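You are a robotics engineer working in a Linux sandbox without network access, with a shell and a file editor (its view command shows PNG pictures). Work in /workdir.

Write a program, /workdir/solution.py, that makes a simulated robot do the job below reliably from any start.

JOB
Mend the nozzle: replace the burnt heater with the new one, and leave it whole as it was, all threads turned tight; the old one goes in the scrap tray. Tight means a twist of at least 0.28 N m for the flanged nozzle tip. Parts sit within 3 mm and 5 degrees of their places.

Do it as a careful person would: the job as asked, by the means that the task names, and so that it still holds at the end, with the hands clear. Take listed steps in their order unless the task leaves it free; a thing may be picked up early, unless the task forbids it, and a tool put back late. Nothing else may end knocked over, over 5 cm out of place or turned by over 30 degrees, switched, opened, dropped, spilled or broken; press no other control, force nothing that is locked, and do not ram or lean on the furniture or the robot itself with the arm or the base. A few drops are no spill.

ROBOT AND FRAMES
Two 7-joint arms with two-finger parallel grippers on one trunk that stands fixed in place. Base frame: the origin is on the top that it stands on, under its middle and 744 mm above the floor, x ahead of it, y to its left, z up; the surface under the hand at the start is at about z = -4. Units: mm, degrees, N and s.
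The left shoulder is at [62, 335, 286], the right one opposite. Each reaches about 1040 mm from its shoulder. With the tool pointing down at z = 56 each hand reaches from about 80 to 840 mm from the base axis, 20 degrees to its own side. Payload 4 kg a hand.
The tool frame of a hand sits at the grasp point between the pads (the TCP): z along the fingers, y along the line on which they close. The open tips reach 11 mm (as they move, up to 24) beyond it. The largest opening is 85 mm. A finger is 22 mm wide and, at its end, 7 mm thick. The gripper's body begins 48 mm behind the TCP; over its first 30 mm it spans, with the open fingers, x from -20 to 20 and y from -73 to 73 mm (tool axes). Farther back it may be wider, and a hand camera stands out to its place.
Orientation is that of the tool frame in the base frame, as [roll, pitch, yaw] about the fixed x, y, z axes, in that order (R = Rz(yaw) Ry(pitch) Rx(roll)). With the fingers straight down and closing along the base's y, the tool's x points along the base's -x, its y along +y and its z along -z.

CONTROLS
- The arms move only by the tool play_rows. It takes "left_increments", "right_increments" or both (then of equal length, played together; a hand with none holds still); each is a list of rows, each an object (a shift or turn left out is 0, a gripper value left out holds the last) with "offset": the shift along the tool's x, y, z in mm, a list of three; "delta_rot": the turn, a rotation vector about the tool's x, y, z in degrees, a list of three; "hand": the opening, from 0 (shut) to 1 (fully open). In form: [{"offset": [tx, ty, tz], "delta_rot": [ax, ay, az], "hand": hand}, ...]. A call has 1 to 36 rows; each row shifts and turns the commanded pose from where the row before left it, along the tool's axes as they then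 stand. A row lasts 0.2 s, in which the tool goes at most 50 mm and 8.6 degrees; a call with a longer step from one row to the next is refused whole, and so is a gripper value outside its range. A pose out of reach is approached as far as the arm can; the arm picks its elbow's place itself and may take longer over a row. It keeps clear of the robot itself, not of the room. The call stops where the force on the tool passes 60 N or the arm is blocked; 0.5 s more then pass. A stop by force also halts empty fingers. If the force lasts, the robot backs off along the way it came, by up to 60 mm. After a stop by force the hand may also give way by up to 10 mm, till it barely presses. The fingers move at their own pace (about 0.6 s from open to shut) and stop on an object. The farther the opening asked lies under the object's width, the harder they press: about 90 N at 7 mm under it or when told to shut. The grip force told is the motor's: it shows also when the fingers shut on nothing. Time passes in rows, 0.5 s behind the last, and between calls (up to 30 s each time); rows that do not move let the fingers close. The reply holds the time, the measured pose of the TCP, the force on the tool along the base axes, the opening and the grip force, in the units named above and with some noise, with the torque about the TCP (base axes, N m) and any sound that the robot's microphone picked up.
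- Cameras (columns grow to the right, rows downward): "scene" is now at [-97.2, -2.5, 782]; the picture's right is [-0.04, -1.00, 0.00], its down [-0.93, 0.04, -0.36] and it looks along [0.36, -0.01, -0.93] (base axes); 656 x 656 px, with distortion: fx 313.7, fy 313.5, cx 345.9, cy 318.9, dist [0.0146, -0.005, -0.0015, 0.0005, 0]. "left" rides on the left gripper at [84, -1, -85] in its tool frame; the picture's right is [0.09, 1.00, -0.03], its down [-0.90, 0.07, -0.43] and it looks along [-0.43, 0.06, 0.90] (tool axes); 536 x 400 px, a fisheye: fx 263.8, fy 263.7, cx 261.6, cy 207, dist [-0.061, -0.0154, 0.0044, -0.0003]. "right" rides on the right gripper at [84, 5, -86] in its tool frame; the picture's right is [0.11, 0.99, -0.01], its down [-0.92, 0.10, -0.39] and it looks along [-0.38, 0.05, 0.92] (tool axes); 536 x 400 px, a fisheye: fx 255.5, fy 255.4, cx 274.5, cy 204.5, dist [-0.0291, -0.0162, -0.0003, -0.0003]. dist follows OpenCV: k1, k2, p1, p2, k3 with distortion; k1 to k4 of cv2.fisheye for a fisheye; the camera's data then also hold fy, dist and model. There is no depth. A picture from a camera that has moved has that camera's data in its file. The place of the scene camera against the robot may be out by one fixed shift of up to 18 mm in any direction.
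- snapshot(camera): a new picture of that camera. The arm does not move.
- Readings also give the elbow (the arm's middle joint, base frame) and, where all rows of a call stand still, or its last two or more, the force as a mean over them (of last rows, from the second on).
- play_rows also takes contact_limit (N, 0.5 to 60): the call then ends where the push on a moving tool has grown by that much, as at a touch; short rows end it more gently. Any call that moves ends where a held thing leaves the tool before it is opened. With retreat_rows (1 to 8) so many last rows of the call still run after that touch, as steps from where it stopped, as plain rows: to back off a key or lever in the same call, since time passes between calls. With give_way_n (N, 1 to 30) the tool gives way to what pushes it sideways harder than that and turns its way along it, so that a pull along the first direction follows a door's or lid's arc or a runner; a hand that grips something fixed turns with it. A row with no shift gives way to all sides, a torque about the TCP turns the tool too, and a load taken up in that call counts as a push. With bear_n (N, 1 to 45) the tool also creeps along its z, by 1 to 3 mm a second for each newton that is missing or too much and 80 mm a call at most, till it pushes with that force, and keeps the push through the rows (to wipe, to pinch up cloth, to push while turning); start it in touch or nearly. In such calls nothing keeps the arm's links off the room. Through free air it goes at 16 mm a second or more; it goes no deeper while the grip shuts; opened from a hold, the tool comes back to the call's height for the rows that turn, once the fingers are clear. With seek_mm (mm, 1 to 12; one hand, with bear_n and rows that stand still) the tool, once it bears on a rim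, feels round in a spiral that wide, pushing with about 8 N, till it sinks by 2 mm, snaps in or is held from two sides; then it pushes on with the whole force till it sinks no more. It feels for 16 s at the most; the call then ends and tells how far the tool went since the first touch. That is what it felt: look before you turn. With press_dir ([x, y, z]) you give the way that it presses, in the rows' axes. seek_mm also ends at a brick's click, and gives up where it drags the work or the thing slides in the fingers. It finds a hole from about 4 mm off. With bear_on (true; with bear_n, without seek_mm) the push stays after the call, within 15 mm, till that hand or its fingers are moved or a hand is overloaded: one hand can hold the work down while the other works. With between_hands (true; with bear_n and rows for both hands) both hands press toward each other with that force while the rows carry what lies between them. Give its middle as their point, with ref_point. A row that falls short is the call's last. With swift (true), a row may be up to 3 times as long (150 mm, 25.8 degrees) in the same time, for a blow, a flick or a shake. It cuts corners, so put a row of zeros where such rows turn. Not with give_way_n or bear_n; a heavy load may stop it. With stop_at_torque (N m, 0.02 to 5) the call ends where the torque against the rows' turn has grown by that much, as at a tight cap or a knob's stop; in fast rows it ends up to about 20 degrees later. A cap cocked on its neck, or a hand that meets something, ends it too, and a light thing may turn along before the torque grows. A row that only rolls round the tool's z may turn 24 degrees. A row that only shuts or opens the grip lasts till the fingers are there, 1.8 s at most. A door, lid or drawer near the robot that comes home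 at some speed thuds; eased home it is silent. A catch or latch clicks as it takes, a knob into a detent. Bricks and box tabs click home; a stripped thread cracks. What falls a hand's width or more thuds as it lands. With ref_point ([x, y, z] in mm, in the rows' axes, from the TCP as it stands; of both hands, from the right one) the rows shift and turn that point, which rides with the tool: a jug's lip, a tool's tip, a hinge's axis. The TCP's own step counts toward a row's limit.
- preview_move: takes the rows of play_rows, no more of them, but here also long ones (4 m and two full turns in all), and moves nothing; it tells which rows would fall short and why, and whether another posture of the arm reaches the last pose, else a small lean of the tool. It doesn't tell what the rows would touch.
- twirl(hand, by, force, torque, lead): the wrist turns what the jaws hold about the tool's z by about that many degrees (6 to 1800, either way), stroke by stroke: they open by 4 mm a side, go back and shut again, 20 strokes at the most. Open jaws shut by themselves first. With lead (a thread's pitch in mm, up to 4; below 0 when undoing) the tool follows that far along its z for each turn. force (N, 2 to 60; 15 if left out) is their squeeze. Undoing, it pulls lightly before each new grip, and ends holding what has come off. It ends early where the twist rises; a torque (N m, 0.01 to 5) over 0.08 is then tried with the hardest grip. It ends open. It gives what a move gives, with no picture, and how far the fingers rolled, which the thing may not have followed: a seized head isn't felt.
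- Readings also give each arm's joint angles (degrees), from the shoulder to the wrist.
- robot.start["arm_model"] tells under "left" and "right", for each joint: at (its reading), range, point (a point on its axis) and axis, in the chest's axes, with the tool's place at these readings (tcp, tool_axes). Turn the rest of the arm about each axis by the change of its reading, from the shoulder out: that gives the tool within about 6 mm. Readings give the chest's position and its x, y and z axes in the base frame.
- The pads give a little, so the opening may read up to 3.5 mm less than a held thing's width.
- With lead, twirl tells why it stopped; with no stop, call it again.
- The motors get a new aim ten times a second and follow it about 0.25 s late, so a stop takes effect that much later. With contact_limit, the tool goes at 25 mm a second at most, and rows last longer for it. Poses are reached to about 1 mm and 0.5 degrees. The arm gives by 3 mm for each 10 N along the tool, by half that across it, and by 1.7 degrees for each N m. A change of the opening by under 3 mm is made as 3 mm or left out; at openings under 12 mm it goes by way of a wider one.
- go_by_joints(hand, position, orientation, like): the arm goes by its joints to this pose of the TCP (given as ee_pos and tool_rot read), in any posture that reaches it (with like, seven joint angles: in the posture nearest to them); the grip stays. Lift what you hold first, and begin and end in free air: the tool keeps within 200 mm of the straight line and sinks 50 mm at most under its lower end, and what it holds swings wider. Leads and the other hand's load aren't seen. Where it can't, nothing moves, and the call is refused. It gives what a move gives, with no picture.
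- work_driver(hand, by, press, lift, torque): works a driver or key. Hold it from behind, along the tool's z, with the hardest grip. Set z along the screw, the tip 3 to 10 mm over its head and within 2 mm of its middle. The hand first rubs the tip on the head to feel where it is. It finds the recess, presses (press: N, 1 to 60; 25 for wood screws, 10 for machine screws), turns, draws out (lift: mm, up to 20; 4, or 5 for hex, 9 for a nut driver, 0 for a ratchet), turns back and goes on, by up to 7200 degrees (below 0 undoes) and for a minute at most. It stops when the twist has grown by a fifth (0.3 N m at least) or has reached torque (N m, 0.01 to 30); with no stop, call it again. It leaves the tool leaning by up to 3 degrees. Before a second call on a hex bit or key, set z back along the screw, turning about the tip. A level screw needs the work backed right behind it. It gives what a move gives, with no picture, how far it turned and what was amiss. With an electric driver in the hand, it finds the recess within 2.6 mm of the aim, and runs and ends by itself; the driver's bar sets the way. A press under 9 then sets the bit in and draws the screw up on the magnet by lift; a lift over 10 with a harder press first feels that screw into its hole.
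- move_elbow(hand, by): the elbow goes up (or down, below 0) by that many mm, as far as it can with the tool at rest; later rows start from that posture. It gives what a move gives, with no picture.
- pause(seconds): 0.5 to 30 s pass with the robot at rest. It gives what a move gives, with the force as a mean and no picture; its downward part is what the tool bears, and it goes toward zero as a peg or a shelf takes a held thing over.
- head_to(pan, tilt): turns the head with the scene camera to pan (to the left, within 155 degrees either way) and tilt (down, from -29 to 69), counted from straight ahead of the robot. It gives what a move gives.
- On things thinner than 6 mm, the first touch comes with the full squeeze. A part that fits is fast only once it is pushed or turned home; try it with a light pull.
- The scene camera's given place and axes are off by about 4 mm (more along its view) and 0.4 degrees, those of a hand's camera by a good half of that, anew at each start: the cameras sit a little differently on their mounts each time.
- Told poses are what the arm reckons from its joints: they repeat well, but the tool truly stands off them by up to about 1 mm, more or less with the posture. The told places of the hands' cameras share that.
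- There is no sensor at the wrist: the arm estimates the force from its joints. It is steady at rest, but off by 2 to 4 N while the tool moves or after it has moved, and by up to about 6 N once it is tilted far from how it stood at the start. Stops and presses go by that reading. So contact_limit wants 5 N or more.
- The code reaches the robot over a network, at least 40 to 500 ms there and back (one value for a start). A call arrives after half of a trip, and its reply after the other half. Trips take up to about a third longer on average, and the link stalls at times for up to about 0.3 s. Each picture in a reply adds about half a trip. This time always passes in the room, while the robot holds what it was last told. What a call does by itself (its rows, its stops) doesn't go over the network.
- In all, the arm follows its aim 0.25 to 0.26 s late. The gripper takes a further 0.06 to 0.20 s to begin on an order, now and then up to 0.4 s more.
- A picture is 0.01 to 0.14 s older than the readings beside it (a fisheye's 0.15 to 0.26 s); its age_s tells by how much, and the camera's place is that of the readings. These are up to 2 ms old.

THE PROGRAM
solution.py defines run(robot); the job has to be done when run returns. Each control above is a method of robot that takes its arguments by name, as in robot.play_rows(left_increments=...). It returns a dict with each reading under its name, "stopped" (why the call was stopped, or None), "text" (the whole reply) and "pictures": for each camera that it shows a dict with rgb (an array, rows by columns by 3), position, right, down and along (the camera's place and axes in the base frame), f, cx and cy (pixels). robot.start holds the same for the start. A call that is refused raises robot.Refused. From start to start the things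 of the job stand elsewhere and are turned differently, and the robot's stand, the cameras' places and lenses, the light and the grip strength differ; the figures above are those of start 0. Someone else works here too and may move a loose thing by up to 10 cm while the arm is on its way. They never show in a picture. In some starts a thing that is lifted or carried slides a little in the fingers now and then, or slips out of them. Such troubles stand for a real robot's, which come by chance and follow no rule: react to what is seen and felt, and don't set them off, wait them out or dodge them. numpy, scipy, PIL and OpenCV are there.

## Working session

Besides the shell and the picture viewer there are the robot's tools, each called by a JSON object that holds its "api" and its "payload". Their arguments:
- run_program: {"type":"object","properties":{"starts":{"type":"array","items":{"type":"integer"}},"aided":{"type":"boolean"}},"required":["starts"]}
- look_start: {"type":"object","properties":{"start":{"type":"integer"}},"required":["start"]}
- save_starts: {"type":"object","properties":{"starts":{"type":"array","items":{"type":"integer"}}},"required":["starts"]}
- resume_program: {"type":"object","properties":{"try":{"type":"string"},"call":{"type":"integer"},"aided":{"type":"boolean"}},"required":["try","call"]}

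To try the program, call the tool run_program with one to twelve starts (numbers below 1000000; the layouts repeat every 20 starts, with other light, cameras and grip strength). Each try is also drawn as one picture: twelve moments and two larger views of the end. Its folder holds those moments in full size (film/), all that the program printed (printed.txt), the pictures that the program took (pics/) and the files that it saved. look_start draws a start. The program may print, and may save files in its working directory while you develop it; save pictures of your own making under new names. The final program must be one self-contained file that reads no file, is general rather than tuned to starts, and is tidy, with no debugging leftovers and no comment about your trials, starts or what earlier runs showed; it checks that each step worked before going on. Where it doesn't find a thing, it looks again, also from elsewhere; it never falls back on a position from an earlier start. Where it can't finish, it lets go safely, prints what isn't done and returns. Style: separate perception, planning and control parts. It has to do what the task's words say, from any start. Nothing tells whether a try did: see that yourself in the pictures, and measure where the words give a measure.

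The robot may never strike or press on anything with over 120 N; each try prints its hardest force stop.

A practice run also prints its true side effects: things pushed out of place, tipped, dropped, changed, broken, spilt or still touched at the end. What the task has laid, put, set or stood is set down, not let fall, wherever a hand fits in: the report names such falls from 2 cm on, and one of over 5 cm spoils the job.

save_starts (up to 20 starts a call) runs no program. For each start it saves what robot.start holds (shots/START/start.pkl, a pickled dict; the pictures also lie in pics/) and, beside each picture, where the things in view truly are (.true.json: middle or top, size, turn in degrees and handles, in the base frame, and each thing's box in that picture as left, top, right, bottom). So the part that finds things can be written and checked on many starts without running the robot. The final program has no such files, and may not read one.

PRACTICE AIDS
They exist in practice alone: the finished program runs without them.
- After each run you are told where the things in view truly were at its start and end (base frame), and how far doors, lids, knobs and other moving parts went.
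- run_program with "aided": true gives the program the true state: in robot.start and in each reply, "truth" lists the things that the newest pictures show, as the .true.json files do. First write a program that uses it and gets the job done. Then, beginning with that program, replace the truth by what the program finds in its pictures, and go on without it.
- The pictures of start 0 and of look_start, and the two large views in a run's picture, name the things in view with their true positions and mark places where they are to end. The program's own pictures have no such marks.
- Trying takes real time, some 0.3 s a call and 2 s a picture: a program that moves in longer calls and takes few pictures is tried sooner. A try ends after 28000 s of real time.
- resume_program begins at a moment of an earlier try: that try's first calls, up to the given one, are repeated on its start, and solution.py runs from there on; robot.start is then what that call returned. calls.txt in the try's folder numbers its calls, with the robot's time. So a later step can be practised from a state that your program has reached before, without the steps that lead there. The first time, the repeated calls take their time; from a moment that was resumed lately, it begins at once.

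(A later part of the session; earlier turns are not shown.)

```bash
cd /workdir && cat src/g_plan.py src/f_scene.py src/e_parts.py
```

```text
# ======================================================================================
# Planning
# ======================================================================================

class Arm:
    """The reach of one arm with its elbow up."""

    UPPER, FORE, HAND = 420, 314, 310

    def __init__(self, shoulder):
        self.shoulder = shoulder

    def wrist(self, pose):
        return pose.place - self.HAND * pose.axes[:, 2]

    def bearing(self, pose):
        return azimuth(self.wrist(pose) - self.shoulder)

    def elbow(self, pose):
        line = self.wrist(pose) - self.shoulder
        length = np.clip(np.linalg.norm(line), 200, self.UPPER + self.FORE - 1)
        along = (self.UPPER ** 2 - self.FORE ** 2 + length ** 2) / (2 * length)
        line = unit(line)
        return self.shoulder + along * line + np.sqrt(self.UPPER ** 2 - along ** 2) * unit(UP - line * line[2])

    def wrist_angles(self, pose):
        """The forearm's twist, the wrist's bend and the hand's roll."""
        across, closing, along = pose.axes.T
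        forearm = unit(self.wrist(pose) - self.elbow(pose))
        hinge = unit(np.cross(forearm, along))
        twist, bend = np.arccos(np.clip([hinge @ heading(self.bearing(pose) + 90), forearm @ along], -1, 1))
        return np.degrees([twist, bend, np.arctan2(hinge @ across, -hinge @ closing)])

    def unwound(self, pose, roll=None):
        """The pose with the yaw, of all that differ by full turns, that goes with the hand's roll."""
        near = self.bearing(pose) + (self.wrist_angles(pose)[2] if roll is None else roll)
        return pose._replace(yaw=near + wrap(pose.yaw - near))

    def strain(self, pose, lift=0):
        """Zero for a pose in easy reach; it grows toward the ends of the joints."""
        line = self.wrist(pose) - self.shoulder
        twist, bend, roll = self.wrist_angles(pose)
        excess = [4 * (265 - np.linalg.norm(line)), 4 * (np.linalg.norm(line + lift * UP) - 710),
                  twist - 100, 4 * (bend - 106), 2 * (14 - bend), 2 * (abs(roll) - 135)]
        return np.maximum(excess, 0).sum()

    def underside(self, pose):
        elbow = self.elbow(pose)
        links = [stations(self.shoulder, elbow, 30), stations(elbow, self.wrist(pose), 30)]
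        points = np.vstack(links)
        points, side = points[span(points - self.shoulder) > 130], heading(self.bearing(pose) + 90)
        return np.vstack([points + 55 * way for way in (-UP, side, -side)])


@functools.lru_cache(maxsize=None)
def hand_points(width, opening):
    """Points on the fingers, as they close from `opening` to `width`, the gripper and its camera."""
    end = finger_length(width)
    side = [grid([-11, -4, 4, 11], np.linspace(width / 2 + 2, opening / 2 + 7, 5), [end])]
    side += [grid([-half, 0, half], [opening / 2 + out - 7, opening / 2 + out], [end - back])
             for back, out, half in ((15, 9, 11), (35, 13, 13), (45, 22, 18), (58, 30, 20))]
    side += [grid([-21, -7, 7, 21], np.linspace(0, max(66, opening / 2 + 32), 7), [-48, -78])]
    side += [grid(np.arange(40, 106, 13), [0, 15, 30, 45], [-78, -130])]
    side += [heading(np.arange(0, 181, 22.5)) * radius + z * UP
             for radius, z in ((40, -80), (47, -140), (47, -200), (50, -260), (55, -330))]
    points = np.vstack([piece.reshape(-1, 3) for piece in side])
    return np.vstack([points, points * [1, -1, 1]])


def path(corners, shift, angle):
    """Poses after the first corner up to the last, in steps no longer than those given."""
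    for start, goal in zip(corners, corners[1:]):
        count = int(np.ceil(max(1, np.linalg.norm(goal.place - start.place) / shift,
                                np.hypot(goal.yaw - start.yaw, goal.tilt - start.tilt) / angle)))
        for k in range(1, count + 1):
            yield Pose(*(a + (b - a) * k / count for a, b in zip(start, goal)))


# How much wider than a part the fingers open.
ROOM = 17

# `lean` is the turn about the closing line that stands the part up, None if no such turn does.
# An `exact` grasp leaves the part's pose well enough known to thread it onto the barrel.
Grasp = namedtuple("Grasp", "cost pose width opening lean exact")
Move = namedtuple("Move", "cost grasp release perch")


class Planner:
    """Chooses poses and routes for one arm among all things but the part in question."""

    def __init__(self, arm, scene, part=None):
        self.arm, self.scene, self.part = arm, scene, part
        self.known, self.solid, self.padded = scene.reliefs(part)

    def cost(self, pose, width=20, opening=85, lift=90):
        """How awkward a pose is: by reach, and by how near the hand and the arm come to things."""
        points = np.vstack([pose.to_room(hand_points(round(width), round(opening))), self.arm.underside(pose)])
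        hit, inside, near = (np.clip(relief(points) - points[:, 2], 0, 8)
                             for relief in (self.known, self.solid, self.padded))
        return (self.arm.strain(pose, lift) + 5 * hit.max() ** 2 + 8 * inside.max() + 0.5 * inside.sum()
                + 2 * near.max() + 0.1 * near.sum())

    def route(self, start, goal, opening, held=None):
        """Corner poses of the lowest clear way from `start` to `goal`: up, across and down."""
        goal = self.arm.unwound(goal)
        points = hand_points(round(opening), round(opening))
        if held is not None:
            points = np.vstack([points, held.outline[::3]])
        middle = self.arm.unwound(Pose(self.scene.station.place + 150 * UP, (start.yaw + goal.yaw) / 2, 0))
        ways = [(0, []), (60, [middle])]
        ways += [(10, [start._replace(place=place), goal._replace(place=place)])
                 for place in np.linspace(start.place, goal.place, 3)]
        cramped = np.any([self.padded(room) > room[:, 2] for room in (start.to_room(points), goal.to_room(points))], 0)

        def clear_level(pose):
            """Points that have no room to spare at the ends of the way need none along it."""
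            room = pose.to_room(points)
            return pose.place[2] + (np.where(cramped, self.solid(room), self.padded(room)) - room[:, 2]).max() + 14

        routes = []
        for extra, turning in ways:
            corners = [start, *turning, goal]
            level = max(map(clear_level, path(corners, 12, 6)))
            corners = [pose.raised(max(0, min(level, 400) - pose.place[2])) for pose in corners]
            strain = max(map(self.arm.strain, path(corners, 60, 30)))
            routes.append((max(level, min(start.place[2], goal.place[2])) + extra + strain, [*corners, goal]))
        return min(routes, key=lambda pair: pair[0])[1]

    def overviews(self, middle, radius, height, count):
        """For each of several places on a ring, poses from which to look down, the best first."""
        bearing = azimuth(middle - self.arm.shoulder)
        for side in (np.arange(count) + 0.5) * 360 / count - 180:
            options = []
            for share, tilt, swing in itertools.product((1, 0.6, 0.2, -0.3), (0, -20, 20, -35), (0, -45, 45)):
                pose = Pose(at_height(middle + share * radius * heading(bearing + side), height),
                            bearing + np.clip(side + swing, -130, 130), tilt)
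                compromise = 60 * (1 - share) + 0.5 * abs(tilt) + 0.1 * abs(swing)
                options.append((self.cost(pose, lift=10) + compromise, pose))
            yield ranked(options)

    def viewpoints(self, spot, start, earlier):
        """Poses for a close look at a spot, the best first; they keep away from `earlier` views of it."""
        options = []
        for yaw, tilt, distance in itertools.product(range(0, 360, 20), (0, -20, 20, -40), (100, 150, 220)):
            pose = Pose(spot, yaw, tilt)
            pose = self.arm.unwound(pose._replace(place=pose.to_room(-distance * UP)))
            eye = pose.to_room(np.array([80, 0, -83]))
            sight = stations(spot, eye, 6)[8:]
            hidden = (self.solid(sight) > sight[:, 2]).any()
            alike = sum(max(0, 1 - np.linalg.norm(unit(eye - spot) - unit(view.eye - spot)) / 0.65) for view in earlier)
            options.append((self.cost(pose, lift=30) + 60 * hidden + 120 * alike + 0.6 * abs(tilt) + 0.2 * distance
                            + 0.02 * abs(pose.yaw - start.yaw), pose))
        return ranked(options)

    def grasp_yaws(self, body):
        """(yaw, extra cost, whether the grip is exact, whether the part can be stood up in it)."""
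        exact = body.lean < 5
        if body.lean > 25:
            ways = [(body.direction + flip, 0, False, True) for flip in (0, 180)]
            ways += [(body.direction + flip, 30, False, False) for flip in (90, 270)]
            return ways + [(body.direction + off, 50, False, False) for off in (-20, 20, 160, 200)]
        if body.solids is HEATER:
            ways = [(body.facing + flip + off, 0.5 * abs(off), exact, True)
                    for flip in (0, 180) for off in (0, -15, 15, -30, 30)]
            return ways + [(body.facing + flip, 20, False, True) for flip in (90, 270)]
        return [(yaw, abs(body.axes[:, 2] @ heading(yaw + 90)) * 100, exact, True)
                for yaw in body.facing + np.arange(0, 360, 60 if body.solids is TIP else 15)]

    @staticmethod
    def grip(body, yaw, tilt):
        """The hand's pose and the part's width for a grip, and by how much the ground shortens the hold."""
        pose = Pose(body.place, yaw, tilt)
        _, closing, along = pose.axes.T
        endwise = abs(closing @ body.axes[:, 2]) > 0.7
        if endwise:
            height, overlap, radius = 0, 12, 0
        elif body.solids is TIP:
            level, steep, _ = heading(pose.lean_of(body) - tilt)
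            height, overlap, radius = (3 + 11 * abs(steep) + max(7 * level, -13 * level)) / body.scale - 7.5, 7, 13.4
        elif body.solids is COLLAR:
            height, overlap, radius = 1, 4.6, 21.6
        else:
            height, overlap, radius = (5.6, 15, 19.1) if body.lean < 25 else (0, 12, 19.1)
        end = body.to_room(height * UP) + overlap * along
        lack = max(0, body.bottom + 2 + 11 * abs(heading(tilt)[1]) - end[2])
        end = end + lack * UP
        sides = np.array([-radius, radius]) * body.scale
        if endwise or body.solids is HEATER:
            x, y, z = pose._replace(place=end).to_own(body.outline).T
            sides = np.r_[sides, y[(np.abs(x) < 11) & (z < 0)]]
        width = np.ptp(sides)
        place = end + closing * (sides.min() + width / 2) - along * finger_length(width)
        return pose._replace(place=place), width, lack

    def grasps(self):
        body, found = self.part.body, []
        if body.lean > 25:
            tilts = range(-70, 50, 10)
        elif body.solids is TIP and span(body.place - self.scene.station.place) < 10:
            tilts = [0]
        else:
            tilts = range(-40, 50, 10)
        for (yaw, extra, exact, rights), tilt in itertools.product(self.grasp_yaws(body), tilts):
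            pose, width, lack = self.grip(body, yaw, tilt)
            cost, opening = min((self.cost(pose, width, width + room) + tight, width + room)
                                for room, tight in ((ROOM, 0), (9, 10)))
            cost += 70 * sum(np.linalg.norm(pose.place - bad.place) < 8 and np.abs(pose.axes - bad.axes).max() < 0.25
                             for bad in self.part.failed_grips)
            found.append(Grasp(cost + extra + 0.4 * abs(tilt) + tilt ** 2 / 120 + lack ** 2, pose, width, opening,
                               pose.lean_of(body) if rights else None, exact))
        return sorted(found, key=lambda grasp: grasp.cost)

    def free_spots(self):
        """Roomy places on the table near the station; between things that stand on it, the table is sure to be."""
        scene, station = self.scene, self.scene.station
        steps = np.arange(-260, 261, 10)
        points = station.place + grid(steps, steps, [0])[:, :, 0]
        rooms = [ndimage.distance_transform_edt(self.solid.heights < station.table + height) * Relief.CELL
                 for height in (3, 60)]
        low, tall = (room[tuple(np.moveaxis(self.solid.cells(points), -1, 0))] for room in rooms)
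        standing = np.vstack([body.outline[:, :2] for body in (*scene.bodies(), scene.tray, scene.robot)])
        hull = cv2.convexHull(standing.astype(np.float32))
        inside = np.array([[cv2.pointPolygonTest(hull, tuple(point[:2]), True) for point in row] for row in points])
        reach = span(points - self.arm.shoulder)
        cost = (3 * np.maximum(0, 62 - low) + 0.5 * np.maximum(0, 130 - tall) + np.maximum(0, 20 - inside)
                + 0.3 * np.maximum(0, np.abs(reach - 470) - 130) + 0.05 * span(points - station.place))
        return [(points[index], cost[index]) for index in peaks(1000 - cost, 7, 6)]

    def releases(self, grasp, spot, lean, facing):
        """(cost, pose) of each way to set the part down on a spot with this lean or, with None, as it lay."""
        held = grasp.pose.holding(self.part.body)
        righted = 0 if lean is None else grasp.lean - np.copysign(lean, grasp.lean)
        pose = grasp.pose._replace(tilt=grasp.pose.tilt - righted)
        body = pose.carrying(held)
        target = spot + (body.place[2] - body.bottom) * UP
        for swing in range(0, 360, 20) if facing is None else [facing - body.facing]:
            turned = Pose(target, pose.yaw + swing, pose.tilt)
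            turned = self.arm.unwound(turned._replace(place=turned.to_room(-held.place)))
            yield (self.cost(turned, grasp.width, grasp.opening) + turned.tilt ** 2 / 70
                   + 0.02 * abs(turned.yaw - self.arm.unwound(grasp.pose).yaw)), turned

    def moves(self, perch=None, to_tray=False, detour=0):
        """Ways to take the part toward its goal, the best first.

        The goal is a perch, the tray, or else any free spot. A part that cannot go straight there is
        first stood up: on a free spot or, if it is the tip, in its rest. One that lies on its side is
        turned so far that it settles on its foot or, failing that, is laid where there is more room.
        """
        scene, body = self.scene, self.part.body
        grasps, spots, found = self.grasps(), self.free_spots(), []

        def add(usable, places, lean, extra, perch=None):
            facing = perch.facing if perch is not None and body.solids is HEATER else None
            for grasp, (spot, more) in itertools.product(usable if facing is not None else varied(usable), places):
                ways = sorted(self.releases(grasp, spot, lean, facing), key=lambda way: way[0])
                found.extend(Move(grasp.cost + cost + extra + more, grasp, pose, perch) for cost, pose in ways[:2])

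        def add_perch(usable, perch, extra):
            add(usable, [(at_height(perch.place, perch.bottom), 0)], 0, extra, perch)

        righting = [grasp for grasp in grasps if grasp.lean is not None]
        if body.lean > 60:
            add(righting, spots, TIP_LEAN if body.solids is TIP else 20, 80 + detour)
        elif body.solids is TIP:
            add_perch(righting, scene.station.rested_tip, 80 + detour)
        else:
            add(righting, spots, 0, 80 + detour)
        if body.lean > 25:
            add(grasps, [(spot, cost) for spot, cost in spots if span(spot - body.place) > 40], None, 220 + detour)
        if perch is not None:
            add_perch([grasp for grasp in righting if grasp.exact], perch, 0)
        elif to_tray:
            offsets = grid([-25, 0, 25], [-8, 0, 8], [4]).reshape(-1, 3)[::2]
            places = [(scene.tray.to_room(offset), 0.2 * span(offset)) for offset in offsets]
            add(grasps, places, 0 if body.lean < 25 else None, 0)
        return sorted(found, key=lambda move: move.cost)

    def strokes(self, body):
        """For turning the tip: the grip at a stroke's clockwise end and the stroke's length, the best first."""
        options = []
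        for flat, length in itertools.product(range(0, 360, 60), (120, 60)):
            pose, width, _ = self.grip(body, body.facing + flat, 0)
            passed = [pose._replace(yaw=pose.yaw + more) for more in range(-30, length + 31, 15)]
            cost = max(self.cost(step, width, width + ROOM) for step in passed)
            roll = max(abs(self.arm.wrist_angles(step)[2]) for step in passed)
            options.append((cost + 0.1 * roll + 15 * (length < 120), (pose, length)))
        return ranked(options)


def release_pose(planned, held, goal):
    """The planned pose, corrected so that the part as it is really held comes to its goal."""
    if goal.lean < 10:
        planned = planned._replace(tilt=planned.tilt - planned.lean_of(planned.carrying(held)))
    return planned._replace(place=goal.place - planned.axes @ held.place)


def ranked(options):
    return [option for _, option in sorted(options, key=lambda pair: pair[0])]


def varied(grasps):
    """Of grasps sorted by cost, the best one for each angle at which the hand meets the part."""
    best = {}
    for grasp in grasps:
        best.setdefault((grasp.pose.tilt, None if grasp.lean is None else round(grasp.lean / 45)), grasp)
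    return list(best.values())


class Scene:
    """All that is known of the workplace."""

    SURE, LIKELY, POSSIBLE = 0.38, 0.25, 0.14

    def __init__(self, station, shoulders):
        self.station, self.tray = station, None
        self.tip, self.collar, self.old, self.new = self.parts = make_parts()
        self.tip.body, self.collar.body, self.old.body = station.tip, station.collar, station.heater
        self.map = HeightMap(station.table)
        posts = [cylinder(55, (0, 380), at=shoulder) for shoulder in shoulders]
        self.robot = Body((*posts, cylinder(58, (0, 120)), box((-190, 0), (-30, 30), (0, 700))),
                          np.zeros(3), np.eye(3), 1.0)

    def bodies(self, without=None):
        loose = [part.body for part in self.parts if part is not without and part.body is not None]
        return [self.station.barrel, self.station.rest, *loose]

    def reliefs(self, without=None):
        """Heights, one part left out: of the things of known shape, of all things, and of these with room to spare."""
        tray = [self.tray] if self.tray else []
        known = [*self.bodies(without), *tray, self.robot]
        for body in self.bodies() + tray:
            self.map.forget(body)
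        heights = self.map.heights(self.station.table)
        disc = cv2.getStructuringElement(cv2.MORPH_ELLIPSE, (7, 7))
        padded = np.maximum(cv2.dilate(heights, disc) - 20, cv2.dilate(heights, None))
        bare = np.full_like(heights, self.station.table)
        return Relief(bare, known), Relief(heights, known), Relief(padded, known, margin=3)

    def margin_in_tray(self, point):
        floor = self.tray.solids[0]
        return (floor.offsets - floor.normals @ self.tray.to_own(point)).min()

    def ground(self, point):
        """The height of what a part would lie on at this point."""
        barrel, rest = self.station.barrel, self.station.rest
        bases = [barrel._replace(solids=[PLATE]), rest] + ([self.tray] if self.tray else [])
        low = at_height(point, self.station.table + 2)
        return self.station.table + max(base.solids[0].top * base.scale * base.contains(low) for base in bases)

    def perches(self, part):
        """The ways in which a part can sit on the barrel or in the rest."""
        station = self.station
        if part is self.tip:
            return [station.rested_tip, station.loose_tip]
        if part is self.collar:
            return [station.collar, station.collar.resting_on(station.heater.bottom)]
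        return [station.heater]

    def settle(self, part, body, views):
        """Refine a guess; one that comes out nearly flat on the ground or a perch is made so."""
        others = self.bodies(part)
        body = refine(body, views, others)
        if body.lean > 90 and part is not self.tip:
            body = body._replace(axes=body.axes * [1, -1, -1])
        flat = body._replace(axes=attitude(body.facing))
        levels = [perch.bottom for perch in self.perches(part) if span(perch.place - body.place) < 3]
        for level in [*levels, self.ground(body.place)]:
            if body.lean < 4 and abs(flat.bottom - level) < 2:
                body = refine(flat.resting_on(level), views, others, (2, 2), firm=True)
                break
        return likeness(part, body, views, others), body

    def confirm(self, part, guess, views):
        """How well the views show the part at about the guessed pose, and its pose there."""
        spins = {0: [0], 60: [0, -20, 20], 360: [0, -7, 7]}[part.symmetry]
        return max((self.settle(part, guess.moved(0, spin * guess.axes[:, 2]), views) for spin in spins),
                   key=lambda pair: pair[0])

    def identify(self, part, guess, views):
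        """The part's pose from close views of a guess, or None. Where it was last seen, less proof will do."""
        score, body = self.confirm(part, guess, views)
        if score > self.SURE:
            return body
        found = [(score + 0.05 * (guess is part.body), body), *self.search(part, views, guess.place, 140)]
        score, body = max(found, key=lambda pair: pair[0])
        return body if score > self.LIKELY else None

    def search(self, part, views, middle, radius):
        """All sightings of the part round a place, as (likeness, body), the best first."""
        others, found = self.bodies(part), []
        middle = at_height(middle, self.station.table + {COLLAR: 12, TIP: 18, HEATER: 30}[part.solids])
        hiding = [body for body in others if body.solids is not BARREL] + [
            self.station.barrel._replace(solids=BARREL[3:])]
        places = [(spot, self.ground(spot), part.stances) for spot in spots_like(part, views, middle, radius, hiding)]
        places += [(perch.place, perch.bottom, part.stances[:1]) for perch in self.perches(part)
                   if span(perch.place - middle) < radius
                   and not any(np.linalg.norm(other.place - perch.place) < 15 for other in others[2:])]
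        for spot, level, stances in places:
            near = best_views(views, spot, others, 3)
            fits = [self.settle(part, guess, near)
                    for guess in sweep(part, stances, near, spot, level, self.station.scale)] if near else []
            found += sorted(fits, key=lambda pair: -pair[0])[:1]
        return sorted(found, key=lambda pair: -pair[0])


class Part:
    """A loose part: its look, the (lean, spin) pairs in which it can lie, and where it is thought to be."""

    def __init__(self, name, solids, cue, stances, symmetry):
        self.name, self.solids, self.cue, self.stances, self.symmetry = name, solids, cue, stances, symmetry
        self.body, self.failed_grips = None, []


def make_parts():
    heater = [(0, 0), (90, 71), (90, 95), (90, 120)]
    tip = [(0, 0), (107, 0), (107, 30), (TIP_LEAN, 0), (TIP_LEAN, 30)]
    return (Part("nozzle tip", TIP, steel, tip, 60),
            Part("retaining collar", COLLAR, brass, [(0, 0), (90, 0)], 0),
            Part("burnt heater", HEATER, soot, heater, 360),
            Part("new heater", HEATER, steel, heater, 360))


def best_views(views, spot, others, count):
    """The nearest views that show a spot unhidden."""
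    around = spot + grid([-20, 20], [-20, 20], [0]).reshape(-1, 3)

    def merit(view):
        seen = view.shows(around) & ~np.any([other.hides(around, view.eye) for other in others], 0)
        return seen.mean() ** 2 * unit(view.eye - spot)[2] / np.linalg.norm(view.eye - spot)
    return [view for view in sorted(views, key=merit, reverse=True)[:count] if merit(view) > 0]


def spots_like(part, views, middle, radius, others):
    """Places round `middle` where the views show a small patch of the part's colour, the likeliest first."""
    cell = 4
    steps = np.arange(-radius - 40, radius + 41, cell)
    points = middle + grid(steps, steps, [0])[:, :, 0]

    def cue(view):
        return part.cue(view) * ~ndimage.binary_dilation(silhouettes(view, others), iterations=2)

    def small_patches(plan):
        wide = ndimage.uniform_filter((plan > 0.25).astype(float), 60 // cell) > 0.7
        return blobs(19 / cell)(plan * ~ndimage.maximum_filter(wide, 72 // cell))
    score = from_above(views, cue, points, small_patches) * (span(points - middle) < radius)
    return [points[index] for index in peaks(score, 9, 8) if score[index] > 0.05]


def sweep(part, stances, views, spot, level, scale):
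    """Try the part in these stances and in all turns round a spot; the bodies that meet most edges."""
    shifts = grid(np.arange(-28, 29, 2), np.arange(-28, 29, 2), [0]).reshape(-1, 3)
    found = []
    for lean, spin in stances:
        tried = []
        for direction in range(0, 360 if lean else part.symmetry or 1, 15):
            body = Body(part.solids, spot, attitude(direction, lean, spin), scale).resting_on(level)
            score, count = np.zeros(len(shifts)), 1
            for view in views:
                _, pixels, normals = (values[::2] for values in view.trace(body))
                doubled = np.c_[normals[:, 0] ** 2 - normals[:, 1] ** 2, 2 * normals[:, 0] * normals[:, 1]]
                moves = view.project(body.place + shifts) - view.project(body.place)
                score += np.einsum("snk,nk->s", view.sample(view.image.lines(), pixels + moves[:, None]), doubled)
                count += len(pixels)
            tried.append((score.max() / count ** 0.7, body.moved(shifts[score.argmax()])))
        scores = np.array([score for score, _ in tried])
        found += [tried[i] for i in np.flatnonzero(scores == ndimage.maximum_filter(scores, 5, mode="wrap"))]
    return [body for _, body in sorted(found, key=lambda pair: -pair[0])[:6]]


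def refine(body, views, others, reaches=(3, 2, 2), firm=False):
    """Fit a body's pose to the edges. A `firm` body stands flat at the height given."""
    spread = [4, 4, 0.3, 0.1, 0.1, 15] if firm else [4, 4, 2, 4, 4, 15]
    by = fit_edges(views, lambda by: [body.moved(by[:3], by[3:])], spread, others, reaches)
    return body.moved(by[:3], by[3:])


def likeness(part, body, views, others):
    """How well the views confirm the part at this pose, from 0 to 1.

    Its edges must be there, and its colour must show on it but not all round it.
    """
    on, around = [], []
    for view in views:
        tint = part.cue(view)
        _, pixels, normals = view.trace(body, others)
        on.extend(view.sample(tint, pixels[:, None] + normals[:, None] * np.array([[-2.0], [0.0], [2.0]])).max(1))
        ring = view.project(body.place + 36 * heading(np.arange(0, 360, 6)) @ view.axes)
        around.extend(view.sample(tint * (1 - silhouettes(view, others)), ring))
    return (own_support(views, body, others) * ramp(np.sum(on) / (len(on) + 1), 0.03, 0.2)
            * ramp(np.mean(around), 0.6, 0.15))


def find_in_hand(held, view, slides):
    """Where a held part sits now, in the hand's axes; it may have slid out by one of `slides` and swung."""
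    pose = view.pose

    def slid(start, by):
        return pose.carrying(start.moved(by[:3], (0, by[3], 0)))

    found = []
    for slide in slides:
        start = held.moved(slide * UP)
        body = slid(start, fit_edges([view], lambda by: [slid(start, by)], [0.3, 0.5, 1.5, 2], reaches=(4, 3, 2, 2)))
        found.append((edge_support([view], body)[0] - 0.004 * slide, pose.holding(body)))
    return max(found, key=lambda pair: pair[0])[1]
```

```bash
cd /workdir && cat dev/tail.py dev/inject3.py dev/sum.sh dev/build.sh; ls runs | tail -8; sed -n 120,200p runs/022_start48/printed.txt | cut -c1-220
```

```text
# ---------------------------------------------------------------- development harness
import pickle as _pk, time as _tm, traceback as _tb
np.set_printoptions(precision=1, suppress=True, linewidth=200)
_LOG=[]; _J=[]; _TRUTH={}
def _b(b): return 'None' if b is None else '%s lean %.0f dir %.0f face %.1f'%(b.place,b.lean,b.direction,b.facing)
def _p(p): return '%s y%.0f t%.0f'%(p.place,p.yaw,p.tilt)
def _t(part):
    t=_TRUTH.get({'nozzle tip':'flanged nozzle tip'}.get(part.name,part.name)); return '' if not t else 'TRUE %s face %.0f tilt %s'%(t['centre'],wrap(t['yaw']-90),t['tilt'])
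class _Proxy:
    def __init__(s,r): s.r=r; s.start=r.start; s.Refused=r.Refused; s.n=0
    def __getattr__(s,name):
        def call(**kw):
            s.n+=1
            try: r=getattr(s.r,name)(**kw)
            except s.r.Refused as e: print('  REFUSED',name,e); raise
            if name=='snapshot':
                h=[x for x in (_J[0].hand,_J[0].idle) if x.side==kw['camera']][0]; T={t['name']:t for t in r.get('truth',[])}; _TRUTH.update(T)
                _LOG.append(dict(tag=str(s.n),pic=r['pictures'][h.side],truth=T,p=h.pose.place,R=h.axes,w=h.width,cam=h.side,err=h.camera_error)); print('  #%d pic %d'%(s.n,len(_LOG)-1))
            elif name=='preview_move':
                if 'every' not in r['text']: print('  PREVIEW',r['text'][:150])
            else:
                d=kw.get('hand') or ('left' if 'left_increments' in kw else 'right'); rows=kw.get(d+'_increments',[])
                if rows!=[{}]:
                    ex=[x[:130] for x in r['text'].split('\n') if not x.startswith(('left_','right_','chest','head ','t:','left joints','right joints'))]
                    print('  #%d'%s.n,r['t'],len(rows),*[k[:7] for k in kw if 'incr' not in k],np.array(r[d+'_ee_pos']),np.array(r[d+'_tool_rot']),'F',np.array(r[d+'_ft_force']),'Tz',r[d+'_ft_torque'][2],'w',r[d+'_gripper_width'],'g',round(r[d+'_grip_force']),'q',np.round(r[d+'_joint angles']).astype(int),'el',round(r[d+'_elbow'][2]),*ex)
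            return r
        return call
def _wrap(owner,name,say):
    f=getattr(owner,name) if owner else globals()[name]
    def g(*a,**k):
        t=_tm.process_time(); r=f(*a,**k); print(name.upper(),say(r,*a,**k),'(%.1fs)'%(_tm.process_time()-t)); return r
    if owner: setattr(owner,name,g)
    else: globals()[name]=g
_wrap(Scene,'confirm',lambda r,s,part,*v:'%s %.2f %s %s'%(part.name,r[0],_b(r[1]),_t(part)))
_wrap(Scene,'search',lambda r,s,part,*a:'%s %s %s'%(part.name,['%.2f %s'%(x[0],_b(x[1])) for x in r[:3]],_t(part)))
_wrap(Station,'fitted',lambda r,*a,**k:'%s front %.1f s %.3f err %s'%(r[0].place,r[0].front,r[0].scale,r[1]))
_wrap(Planner,'moves',lambda r,*a,**k:['%.0f(%.0f) %s w%.0f o%.0f -> %s'%(m.cost,m.grasp.cost,_p(m.grasp.pose),m.grasp.width,m.grasp.opening,_p(m.release)) for m in r[:1]])
_wrap(Job,'touch_rest',lambda r,s:r)
_wrap(Job,'pull_tight',lambda r,s,idle:'%.2f idle %.2f'%(r,idle))
_wrap(Job,'lower',lambda r,s,pose,depth:'%s depth %.0f off %s'%(r,depth,s.hand.pose.place-pose.place))
_wrap(None,'find_in_hand',lambda r,held,*a:'%s moved %s swing %.1f'%(r.place,r.place-held.place,Rotation.from_matrix(r.axes@held.axes.T).as_rotvec(degrees=True)[1]))
_wrap(None,'find_tray',lambda r,*a:r and r.place)
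_att=attempt
def attempt(*a):
    try: return _att(*a)
    except (Failure,Setback): raise
    except Exception: print('CRASH',_tb.format_exc()); raise
_init=Job.__init__
def _i(s,r): _J.append(s); _init(s,r)
Job.__init__=_i
_run=run
def run(robot):
    t=_tm.time()
    try: _run(_Proxy(robot))
    except Exception: print('CRASH',_tb.format_exc())
    finally:
        _pk.dump(_LOG,open('log.pkl','wb'))
        if _J[0].scene: np.save('relief.npy',_J[0].scene.reliefs()[1].heights[::2,::2])
    print('REAL %.0f CPU %.0f'%(_tm.time()-t,_tm.process_time())+'\n'*3000)


import random as _rnd
_DROPS=[]
_co=Job.carry_out
def _carry(s,part,move):
    key=part.name+('+' if move.perch is not None and span(move.perch.place-s.scene.station.place)<5 else '')
    if key not in _DROPS: return _co(s,part,move)
    h=s.hand; orig=h.follow
    def follow(corners,step=32):
        if s.holding and len(corners)>2 and key in _DROPS:
            _DROPS.remove(key); rows=h.rows(corners,step,7); k=_rnd.randint(1,max(1,min(30,len(rows)-3)))
            rows=rows[:k+3]; rows[k-1]['hand']=min(1,(h.width+10)/85)
            try: h.play(rows)
            finally: print('INJECT drop',key,h.pose.place)
            raise Dropped('injected')
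        return orig(corners,step)
    h.follow=follow
    try: return _co(s,part,move)
    finally: del h.follow
Job.carry_out=_carry
_gy=Planner.grasp_yaws; _FORCE=[30,50]
def _yaws(s,body):
    w=_gy(s,body)
    if body.solids is TIP and body.lean>60 and _FORCE:
        k=_FORCE.pop(0); print('INJECT force',k); return [x for x in w if x[1]==k]
    return w
Planner.grasp_yaws=_yaws
_DROPS.extend(['nozzle tip','nozzle tip+'])
#!/bin/bash
for d in /workdir/runs/$1_*; do echo "== $(basename $d) short $(grep -c PREVIEW $d/printed.txt) $(grep ^PULL $d/printed.txt | tail -1 | cut -c1-16) $(grep -c leant $d/printed.txt)"; grep -n "^The \|^Stopped\|^Out of\|^Setting\|CRASH\|REFUSED\|^INJECT\|^Could" $d/printed.txt | sed 's/; trying again.//' | cut -c1-170; done
#!/bin/bash
# usage: build.sh [extra dev files...]
cd /workdir; cat src/[a-z]_*.py "$@" > solution.py; python -c "import solution" && wc -l solution.py
021_start54
021_start59
022_start40
022_start45
022_start46
022_start48
022_start51
022_start53
  #158 262.7 1 [235.1 -32.6 124.5] [179.9   0.   16. ] F [ 0.4 -0.9  3.4] Tz 0.1 w 43.7 g 0 q [ 92  30  40 111 -26  48 -54] el 648
  #159 264.7 6 [234.6 -33.5 124.6] [ 179.9    0.2 -104.6] F [0.8 2.  1.1] Tz 0.02 w 43.7 g 0 q [ 32  36 -48 109  34  51   8] el 630
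  #160 265.5 1 [232.7 -33.3 124.4] [ 179.8    0.2 -103.8] F [1.3 1.8 2.3] Tz -0.06 w 43.7 g 0 q [ 32  36 -48 109  34  51   7] el 631
  #161 267.2 1 [234.  -33.8 124.8] [ 179.9    0.1 -103.7] F [ 2.4 -0.3  2.9] Tz 0.02 w 26.5 g 33 q [ 32  36 -48 109  34  51   7] el 631
  #162 269.4 8 [234.5 -32.3 125.2] [179.9   0.3  16.4] F [5.1 0.9 2.1] Tz 0.01 w 26.5 g 34 q [ 94  31  42 112 -28  48 -53] el 646
  #163 270.4 2 [234.2 -32.4 126.9] [179.9   0.   16.5] F [5.5 0.4 0.7] Tz 0.0 w 26.5 g 33 q [ 94  30  43 111 -27  48 -53] el 646
  #165 pic 27
FIND_IN_HAND [-0.2  0.4 18.2] moved [-0.2  0.4 -0.8] swing 0.1 (0.0s)
  #166 272.7 4 contact [232.7 -33.1 146.1] [180.    0.3  16.3] F [0.5 1.5 1.6] Tz -0.14 w 26.5 g 34 q [ 95  28  44 110 -25  52 -55] el 654
  #167 274.3 5 [251.1 -57.3 144.9] [-179.7    0.2  -10.7] F [ 0.9 -1.7  3. ] Tz -0.08 w 36.8 g 0 q [ 88  30  35 104 -21  53 -32] el 647
INJECT drop nozzle tip [251.1 -57.3 144.9]
The nozzle tip: injected; trying again.
  #168 277.1 11 contact [251.8 -57.9 194.9] [-179.9    0.1  -10.5] F [-0.2 -0.5  3.3] Tz -0.11 w 36.8 g 0 q [ 89  26  36 100 -17  60 -36] el 663
  #170 283.2 27 [211.9 -54.8 270. ] [-179.9    0.   176.2] F [0.2 0.4 1.8] Tz -0.02 w 36.8 g 0 q [ 68  16   0  94   0  69 116] el 690
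  #171 284.6 1 [211.8 -54.8 269.8] [-179.9    0.   176.3] F [0.1 0.4 1.6] Tz -0.04 w 85.1 g 0 q [ 68  16   0  94   0  69 116] el 689
  #173 pic 28
  #175 290.4 20 [268.6 -93.8 269.5] [179.9   0.5 -63.9] F [-0.3 -0.7  3.9] Tz -0.01 w 85.1 g 0 q [ 80  25  25  83 -11  75  10] el 666
  #177 pic 29
  #179 296.1 20 [272.6 -24.1 269.4] [179.6   0.   56.3] F [ 1.4 -0.4  2.3] Tz -0.13 w 85.1 g 0 q [ 99  22  56  96 -18  72 -96] el 675
  #181 pic 30
SEARCH nozzle tip ['0.25 [231.8 -36.4 105.3] lean 2 dir -97 face 4.0', '0.12 [415.   -0.1  15.9] lean 34 dir 175 face -175.7', '0.07 [453.9 -87.3  16.2] lean 42 dir 12 face 13.2'] TRUE [230.0, -38.0, 108.0] face -172 til
  #183 311.6 4 [231.9 -36.2 205.2] [-179.8    0.1   60.1] F [0.8 0.7 3.6] Tz 0.12 w 85.1 g 0 q [ 102   25   53  104  -23   62 -101] el 665
  #185 pic 31
  #187 317.5 20 [232.4 -36.  205.3] [-179.7    0.1  -59.9] F [1.4 0.  1.7] Tz -0.04 w 85.1 g 0 q [ 82  20  24 104  -9  58   4] el 681
  #189 pic 32
  #191 323.4 20 [232.  -36.1 205.7] [-179.6   -0.2 -179.7] F [2.3 0.1 2.8] Tz -0.05 w 85.1 g 0 q [ 62  19  -2 103   0  57 115] el 683
  #193 pic 33
CONFIRM nozzle tip 0.26 [231.9 -35.9 105.9] lean 3 dir -131 face 5.7 TRUE [230.0, -38.0, 108.0] face -172 tilt 18 (0.4s)
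SEARCH nozzle tip ['0.30 [231.1 -36.4 107. ] lean 2 dir -152 face 3.7', '0.04 [199.7 -84.3  17.6] lean 34 dir 47 face 80.5', '0.02 [ 304.  -125.6   26.2] lean 3 dir 11 face 39.5'] TRUE [230.0, -38.0, 108.0] face -172 til
MOVES ['2(2) [231.  -36.4 126.3] y184 t0 w27 o44 -> [ 316.3 -145.2   42.7] y-176 t-2'] (0.1s)
  #196 328.9 1 [231.9 -36.1 205.7] [-179.6   -0.2 -179.7] F [2.6 0.1 2.8] Tz -0.05 w 43.7 g 0 q [ 62  19  -2 103   0  57 115] el 683
  #197 331.9 12 [234.2 -33.  175.3] [-179.9    0.4 -116.7] F [-0.7  0.4  2.1] Tz 0.12 w 43.7 g 0 q [ 74  22  13 106  -6  53  58] el 676
  #199 pic 34
The nozzle tip: it is no longer where it was; trying again.
  #200 335.8 11 contact [234.3 -32.9 225.2] [-179.9    0.3 -116.8] F [-0.2 -0.5  1.5] Tz -0.08 w 43.7 g 0 q [ 74  18  13 102  -4  61  57] el 686
  #202 337.3 3 [234.  -33.1 206.4] [-180.    -0.2 -119.6] F [ 0.5 -1.5  1.9] Tz 0.19 w 43.7 g 0 q [ 73  19  12 104  -5  58  60] el 684
  #203 338.5 1 [234.  -33.1 206.5] [-180.    -0.2 -119.6] F [ 0.6 -1.5  1.8] Tz 0.19 w 85.1 g 0 q [ 73  19  12 104  -5  58  60] el 684
  #205 pic 35
  #207 344.4 20 [234.1 -33.2 206.9] [-179.9    0.3   -0.4] F [-1.1 -0.2  2.7] Tz -0.09 w 85.1 g 0 q [ 92  21  38 104 -15  60 -48] el 676
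  #209 pic 36
  #211 348.6 12 [251.5  -2.9 201.6] [-179.9   19.9   60.5] F [1.4 1.2 2.6] Tz -0.1 w 85.1 g 0 q [ 82  17  47 117 -40  56 -72] el 686
  #213 pic 37
CONFIRM nozzle tip 0.21 [233.3 -34.3 105.7] lean 0 dir 55 face 8.9 TRUE [230.0, -38.0, 108.0] face -172 tilt 18 (0.5s)
SEARCH nozzle tip ['0.18 [232.8 -34.6 105.7] lean 0 dir 59 face 17.7', '0.05 [ 164.7 -142.1   13.6] lean 105 dir 47 face -123.9', '0.03 [176.6 -40.4  16.7] lean 36 dir 19 face 57.4'] TRUE [230.0, -38.0, 108.0] face -172 
MOVES ['0(0) [233.3 -34.3 124.7] y69 t0 w27 o44 -> [ 315.7 -145.2   42.2] y69 t-0'] (0.1s)
  #216 355.6 1 [251.3  -3.1 201.5] [-179.9   19.9   60.4] F [1.6 1.1 2.7] Tz -0.1 w 43.9 g 0 q [ 82  17  47 117 -40  56 -72] el 686
  #217 361.7 27 [233.6 -32.9 174.2] [-179.6    0.  -111.2] F [-0.5  1.4  3.4] Tz -0.14 w 43.9 g 0 q [ 74  21  12 107  -5  52  52] el 677
  #219 pic 38
The nozzle tip: it is no longer where it was; trying again.
  #220 365.5 11 contact [233.7 -32.7 223.6] [-179.6    0.  -111.1] F [ 0.  -0.5  3.6] Tz 0.08 w 43.9 g 0 q [ 74  17  12 102  -4  60  51] el 687
  #222 367.2 4 [234.2 -32.8 205.4] [-179.9   -0.1 -120. ] F [1.4 0.8 1.8] Tz 0.03 w 43.9 g 0 q [ 71  19  10 104  -4  58  60] el 684
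  #223 368.4 1 [234.4 -33.4 205.6] [-180.     0.1 -119.9] F [ 1.  -0.2  1.2] Tz 0.01 w 85.1 g 0 q [ 72  19  10 103  -4  58  59] el 683
  #225 pic 39
  #227 374.2 20 [233.9 -33.4 205.9] [179.8   0.3  -0.4] F [0.2 0.  2.2] Tz 0.0 w 85.1 g 0 q [ 91  21  36 104 -15  59 -49] el 677
  #229 pic 40
  #231 378.6 12 [251.1  -3.3 200. ] [180.   19.8  60.1] F [ 0.3 -1.3  1. ] Tz -0.06 w 85.1 g 0 q [ 80  17  45 117 -40  55 -73] el 687
  #233 pic 41
CONFIRM nozzle tip 0.18 [233.7 -34.2 106.2] lean 5 dir 21 face 23.4 TRUE [230.0, -38.0, 108.0] face -172 tilt 18 (0.4s)
SEARCH nozzle tip ['0.15 [232.9 -34.5 105.7] lean 0 dir 40 face 15.2', '0.05 [ 164.  -142.3   13.6] lean 104 dir 46 face -125.4', '0.03 [175.1 -39.8  17. ] lean 34 dir 33 face 33.8'] TRUE [230.0, -38.0, 108.0] face -172 
  #235 391.9 36 [195.8 -30.6 268. ] [-179.9    0.6 -177.5] F [-0.5 -1.   0.7] Tz -0.11 w 85.1 g 0 q [ 70  13   0 100   0  68 108] el 696
  #236 392.8 2 [193.6 -31.9 269.8] [-179.9    0.1  175.6] F [ 0.2 -2.2  0.9] Tz -0.16 w 85.1 g 0 q [ 69  13  -1  99   0  68 115] el 696
  #238 pic 42
  #240 398.6 20 [250.6 -70.6 269.9] [179.8   0.1 -64.7] F [2.2 0.2 1.6] Tz 0.0 w 85.1 g 0 q [80 21 22 89 -8 72  8] el 678
  #242 pic 43
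  #244 404.3 20 [255.6  -1.4 269.6] [179.9  -0.1  55.8] F [1.2 2.3 1.7] Tz -0.07 w 85.1 g 0 q [  97   16   48  100  -12   70 -101] el 690
  #246 pic 44
SEARCH nozzle tip ['0.31 [231.5 -36.8 106.1] lean 7 dir -129 face 9.4', '0.12 [414.4  -0.4  15.8] lean 37 dir 166 face -163.5', '0.08 [396.5  80.2  14.6] lean 40 dir 152 face -172.1'] TRUE [230.0, -38.0, 108.0] face -172
  #248 415.9 4 [232.3 -36.8 206.3] [179.9   0.2  59.9] F [ 1.2 -0.1  3.5] Tz 0.01 w 85.1 g 0 q [  99   23   47  104  -19   61 -104] el 671
  #250 pic 45
  #252 421.8 20 [231.3 -36.8 206.6] [-179.9    0.1  -59.9] F [-0.1  0.7  1.1] Tz -0.06 w 85.1 g 0 q [ 78  19  17 103  -6  58   2] el 682
  #254 pic 46
  #256 427.6 20 [230.9 -36.7 206.1] [ 179.9    0.1 -179.8] F [0.1 0.2 2.8] Tz -0.03 w 85.1 g 0 q [ 59  20  -7 103   3  58 112] el 683
  #258 pic 47
CONFIRM nozzle tip 0.40 [231.1 -37.  107.4] lean 9 dir -131 face 4.5 TRUE [230.0, -38.0, 108.0] face -172 tilt 18 (0.4s)
MOVES ['86(4) [230.7 -37.5 128. ] y245 t0 w27 o44 -> [ 316.6 -142.8   43.9] y-115 t-9'] (0.1s)
  #261 430.7 1 [230.9 -36.8 206.3] [ 179.9    0.1 -179.7] F [0.2 0.2 2.8] Tz -0.03 w 43.7 g 0 q [ 60  20  -7 103   3  58 112] el 683
  #262 433.7 12 [234.2 -33.4 176.7] [ 180.     0.  -115.8] F [ 1.1 -0.5  2.1] Tz 0.19 w 43.7 g 0 q [ 69  21   7 106  -3  52  55] el 678
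  #264 pic 48
The nozzle tip: it is no longer where it was; trying again.
  #265 437.5 11 contact [234.7 -33.5 226.8] [-179.9   -0.1 -115.9] F [ 1.  -0.2  3.1] Tz -0.16 w 43.7 g 0 q [ 69  17   6 101  -2  61  54] el 687
  #267 438.9 3 [234.  -33.1 206.4] [-179.9   -0.1 -119.8] F [-0.1  2.2  2.5] Tz 0.09 w 43.7 g 0 q [ 68  19   5 104  -2  58  58] el 684
```

```bash
cd /workdir && grep -n "^CONFIRM\|^MOVES\|^The \|^INJECT" runs/022_start53/printed.txt | cut -c1-200 | sed -n 1,30p; cat dev/sub.py
```

```text
60:CONFIRM nozzle tip 0.51 [ 237.4 -138.6   92. ] lean 0 dir -35 face -178.1 TRUE [237.0, -138.0, 93.0] face -180 tilt 0 (0.7s)
70:CONFIRM new heater 0.42 [  77.1 -133.    10.9] lean 6 dir -1 face -163.2 TRUE [81.0, -134.0, 11.0] face -10 tilt 0 (0.3s)
77:CONFIRM nozzle tip 0.53 [ 237.2 -138.3   92.1] lean 0 dir -46 face 176.3 TRUE [237.0, -138.0, 93.0] face -180 tilt 0 (0.4s)
78:MOVES ['2(0) [ 237.2 -138.3  111.6] y296 t0 w25 o42 -> [ 297.9 -263.1   37.3] y-144 t-0'] (0.1s)
161:INJECT drop nozzle tip [ 237.6 -138.8  135.6]
162:The nozzle tip: injected; trying again.
178:CONFIRM nozzle tip 0.26 [ 231.5 -137.7   99.4] lean 9 dir 168 face 41.8 TRUE [230.0, -138.0, 99.0] face 42 tilt 22 (0.4s)
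180:MOVES ['85(2) [ 230.9 -137.5  120.3] y342 t0 w25 o42 -> [ 295.9 -264.7   38.7] y-138 t9'] (0.1s)
184:The nozzle tip: it is no longer where it was; trying again.
193:CONFIRM nozzle tip 0.20 [ 237.  -138.4   99.1] lean 3 dir -82 face 64.4 TRUE [230.0, -138.0, 99.0] face 42 tilt 22 (0.4s)
195:MOVES ['2(2) [ 230.6 -138.   118.1] y217 t0 w25 o42 -> [ 298.8 -262.4   38.1] y-143 t-4'] (0.1s)
199:The nozzle tip: it is no longer where it was; trying again.
208:CONFIRM nozzle tip 0.18 [ 237.1 -138.1   98.5] lean 4 dir -90 face 65.5 TRUE [230.0, -138.0, 99.0] face 42 tilt 22 (0.4s)
223:CONFIRM nozzle tip 0.30 [ 231.5 -138.1   98.6] lean 11 dir 174 face 40.4 TRUE [230.0, -138.0, 99.0] face 42 tilt 22 (0.4s)
225:MOVES ['108(5) [ 230.5 -138.   119.9] y160 t0 w25 o42 -> [ 296.4 -260.3   39.2] y-60 t-11'] (0.1s)
229:The nozzle tip: it is no longer where it was; trying again.
238:CONFIRM nozzle tip 0.19 [ 236.8 -138.4   98.5] lean 5 dir -71 face 63.5 TRUE [230.0, -138.0, 99.0] face 42 tilt 22 (0.4s)
240:MOVES ['7(6) [ 233.2 -137.8  115.5] y280 t0 w25 o42 -> [ 297.3 -263.4   37.9] y-140 t2'] (0.1s)
244:The nozzle tip: it is no longer where it was; trying again.
253:CONFIRM nozzle tip 0.18 [ 236.  -138.3   95.3] lean 7 dir -39 face 59.5 TRUE [230.0, -138.0, 99.0] face 42 tilt 22 (0.4s)
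255:MOVES ['4(0) [ 230.3 -138.2  117.6] y40 t0 w25 o42 -> [ 297.  -263.9   38. ] y-140 t4'] (0.1s)
259:The nozzle tip: it is no longer where it was; trying again.
268:CONFIRM nozzle tip 0.20 [ 236.8 -137.9   97.8] lean 3 dir -69 face 68.2 TRUE [230.0, -138.0, 99.0] face 42 tilt 22 (0.4s)
270:MOVES ['4(4) [ 236.9 -138.   117.6] y248 t0 w25 o42 -> [ 298.5 -263.    37.9] y-152 t-2'] (0.1s)
274:The nozzle tip: it is no longer where it was; trying again.
283:CONFIRM nozzle tip 0.17 [ 236.8 -138.2   98.4] lean 2 dir 8 face 67.4 TRUE [230.0, -138.0, 99.0] face 42 tilt 22 (0.4s)
285:MOVES ['74(71) [ 230.2 -138.   117.2] y-8 t0 w25 o42 -> [ 297.3 -263.5   37.8] y-148 t2'] (0.1s)
289:The nozzle tip: it is no longer where it was; trying again.
298:CONFIRM nozzle tip 0.16 [ 236.4 -137.1   95.8] lean 0 dir -60 face 18.8 TRUE [230.0, -138.0, 99.0] face 42 tilt 22 (0.5s)
300:MOVES ['72(71) [ 230.6 -138.2  117. ] y172 t0 w25 o42 -> [ 298.6 -263.2   37.8] y-188 t-2'] (0.1s)
def sub(f,a,b):
    f='/workdir/src/'+f if '/' not in f else f
    s=open(f).read(); assert s.count(a)>=1,(f,a); open(f,'w').write(s.replace(a,b))
def cut(f,a,b,new):
    f='/workdir/src/'+f; s=open(f).read(); i=s.index(a); j=s.index(b,i+1) if b else len(s); open(f,'w').write(s[:i]+new+s[j:])
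```

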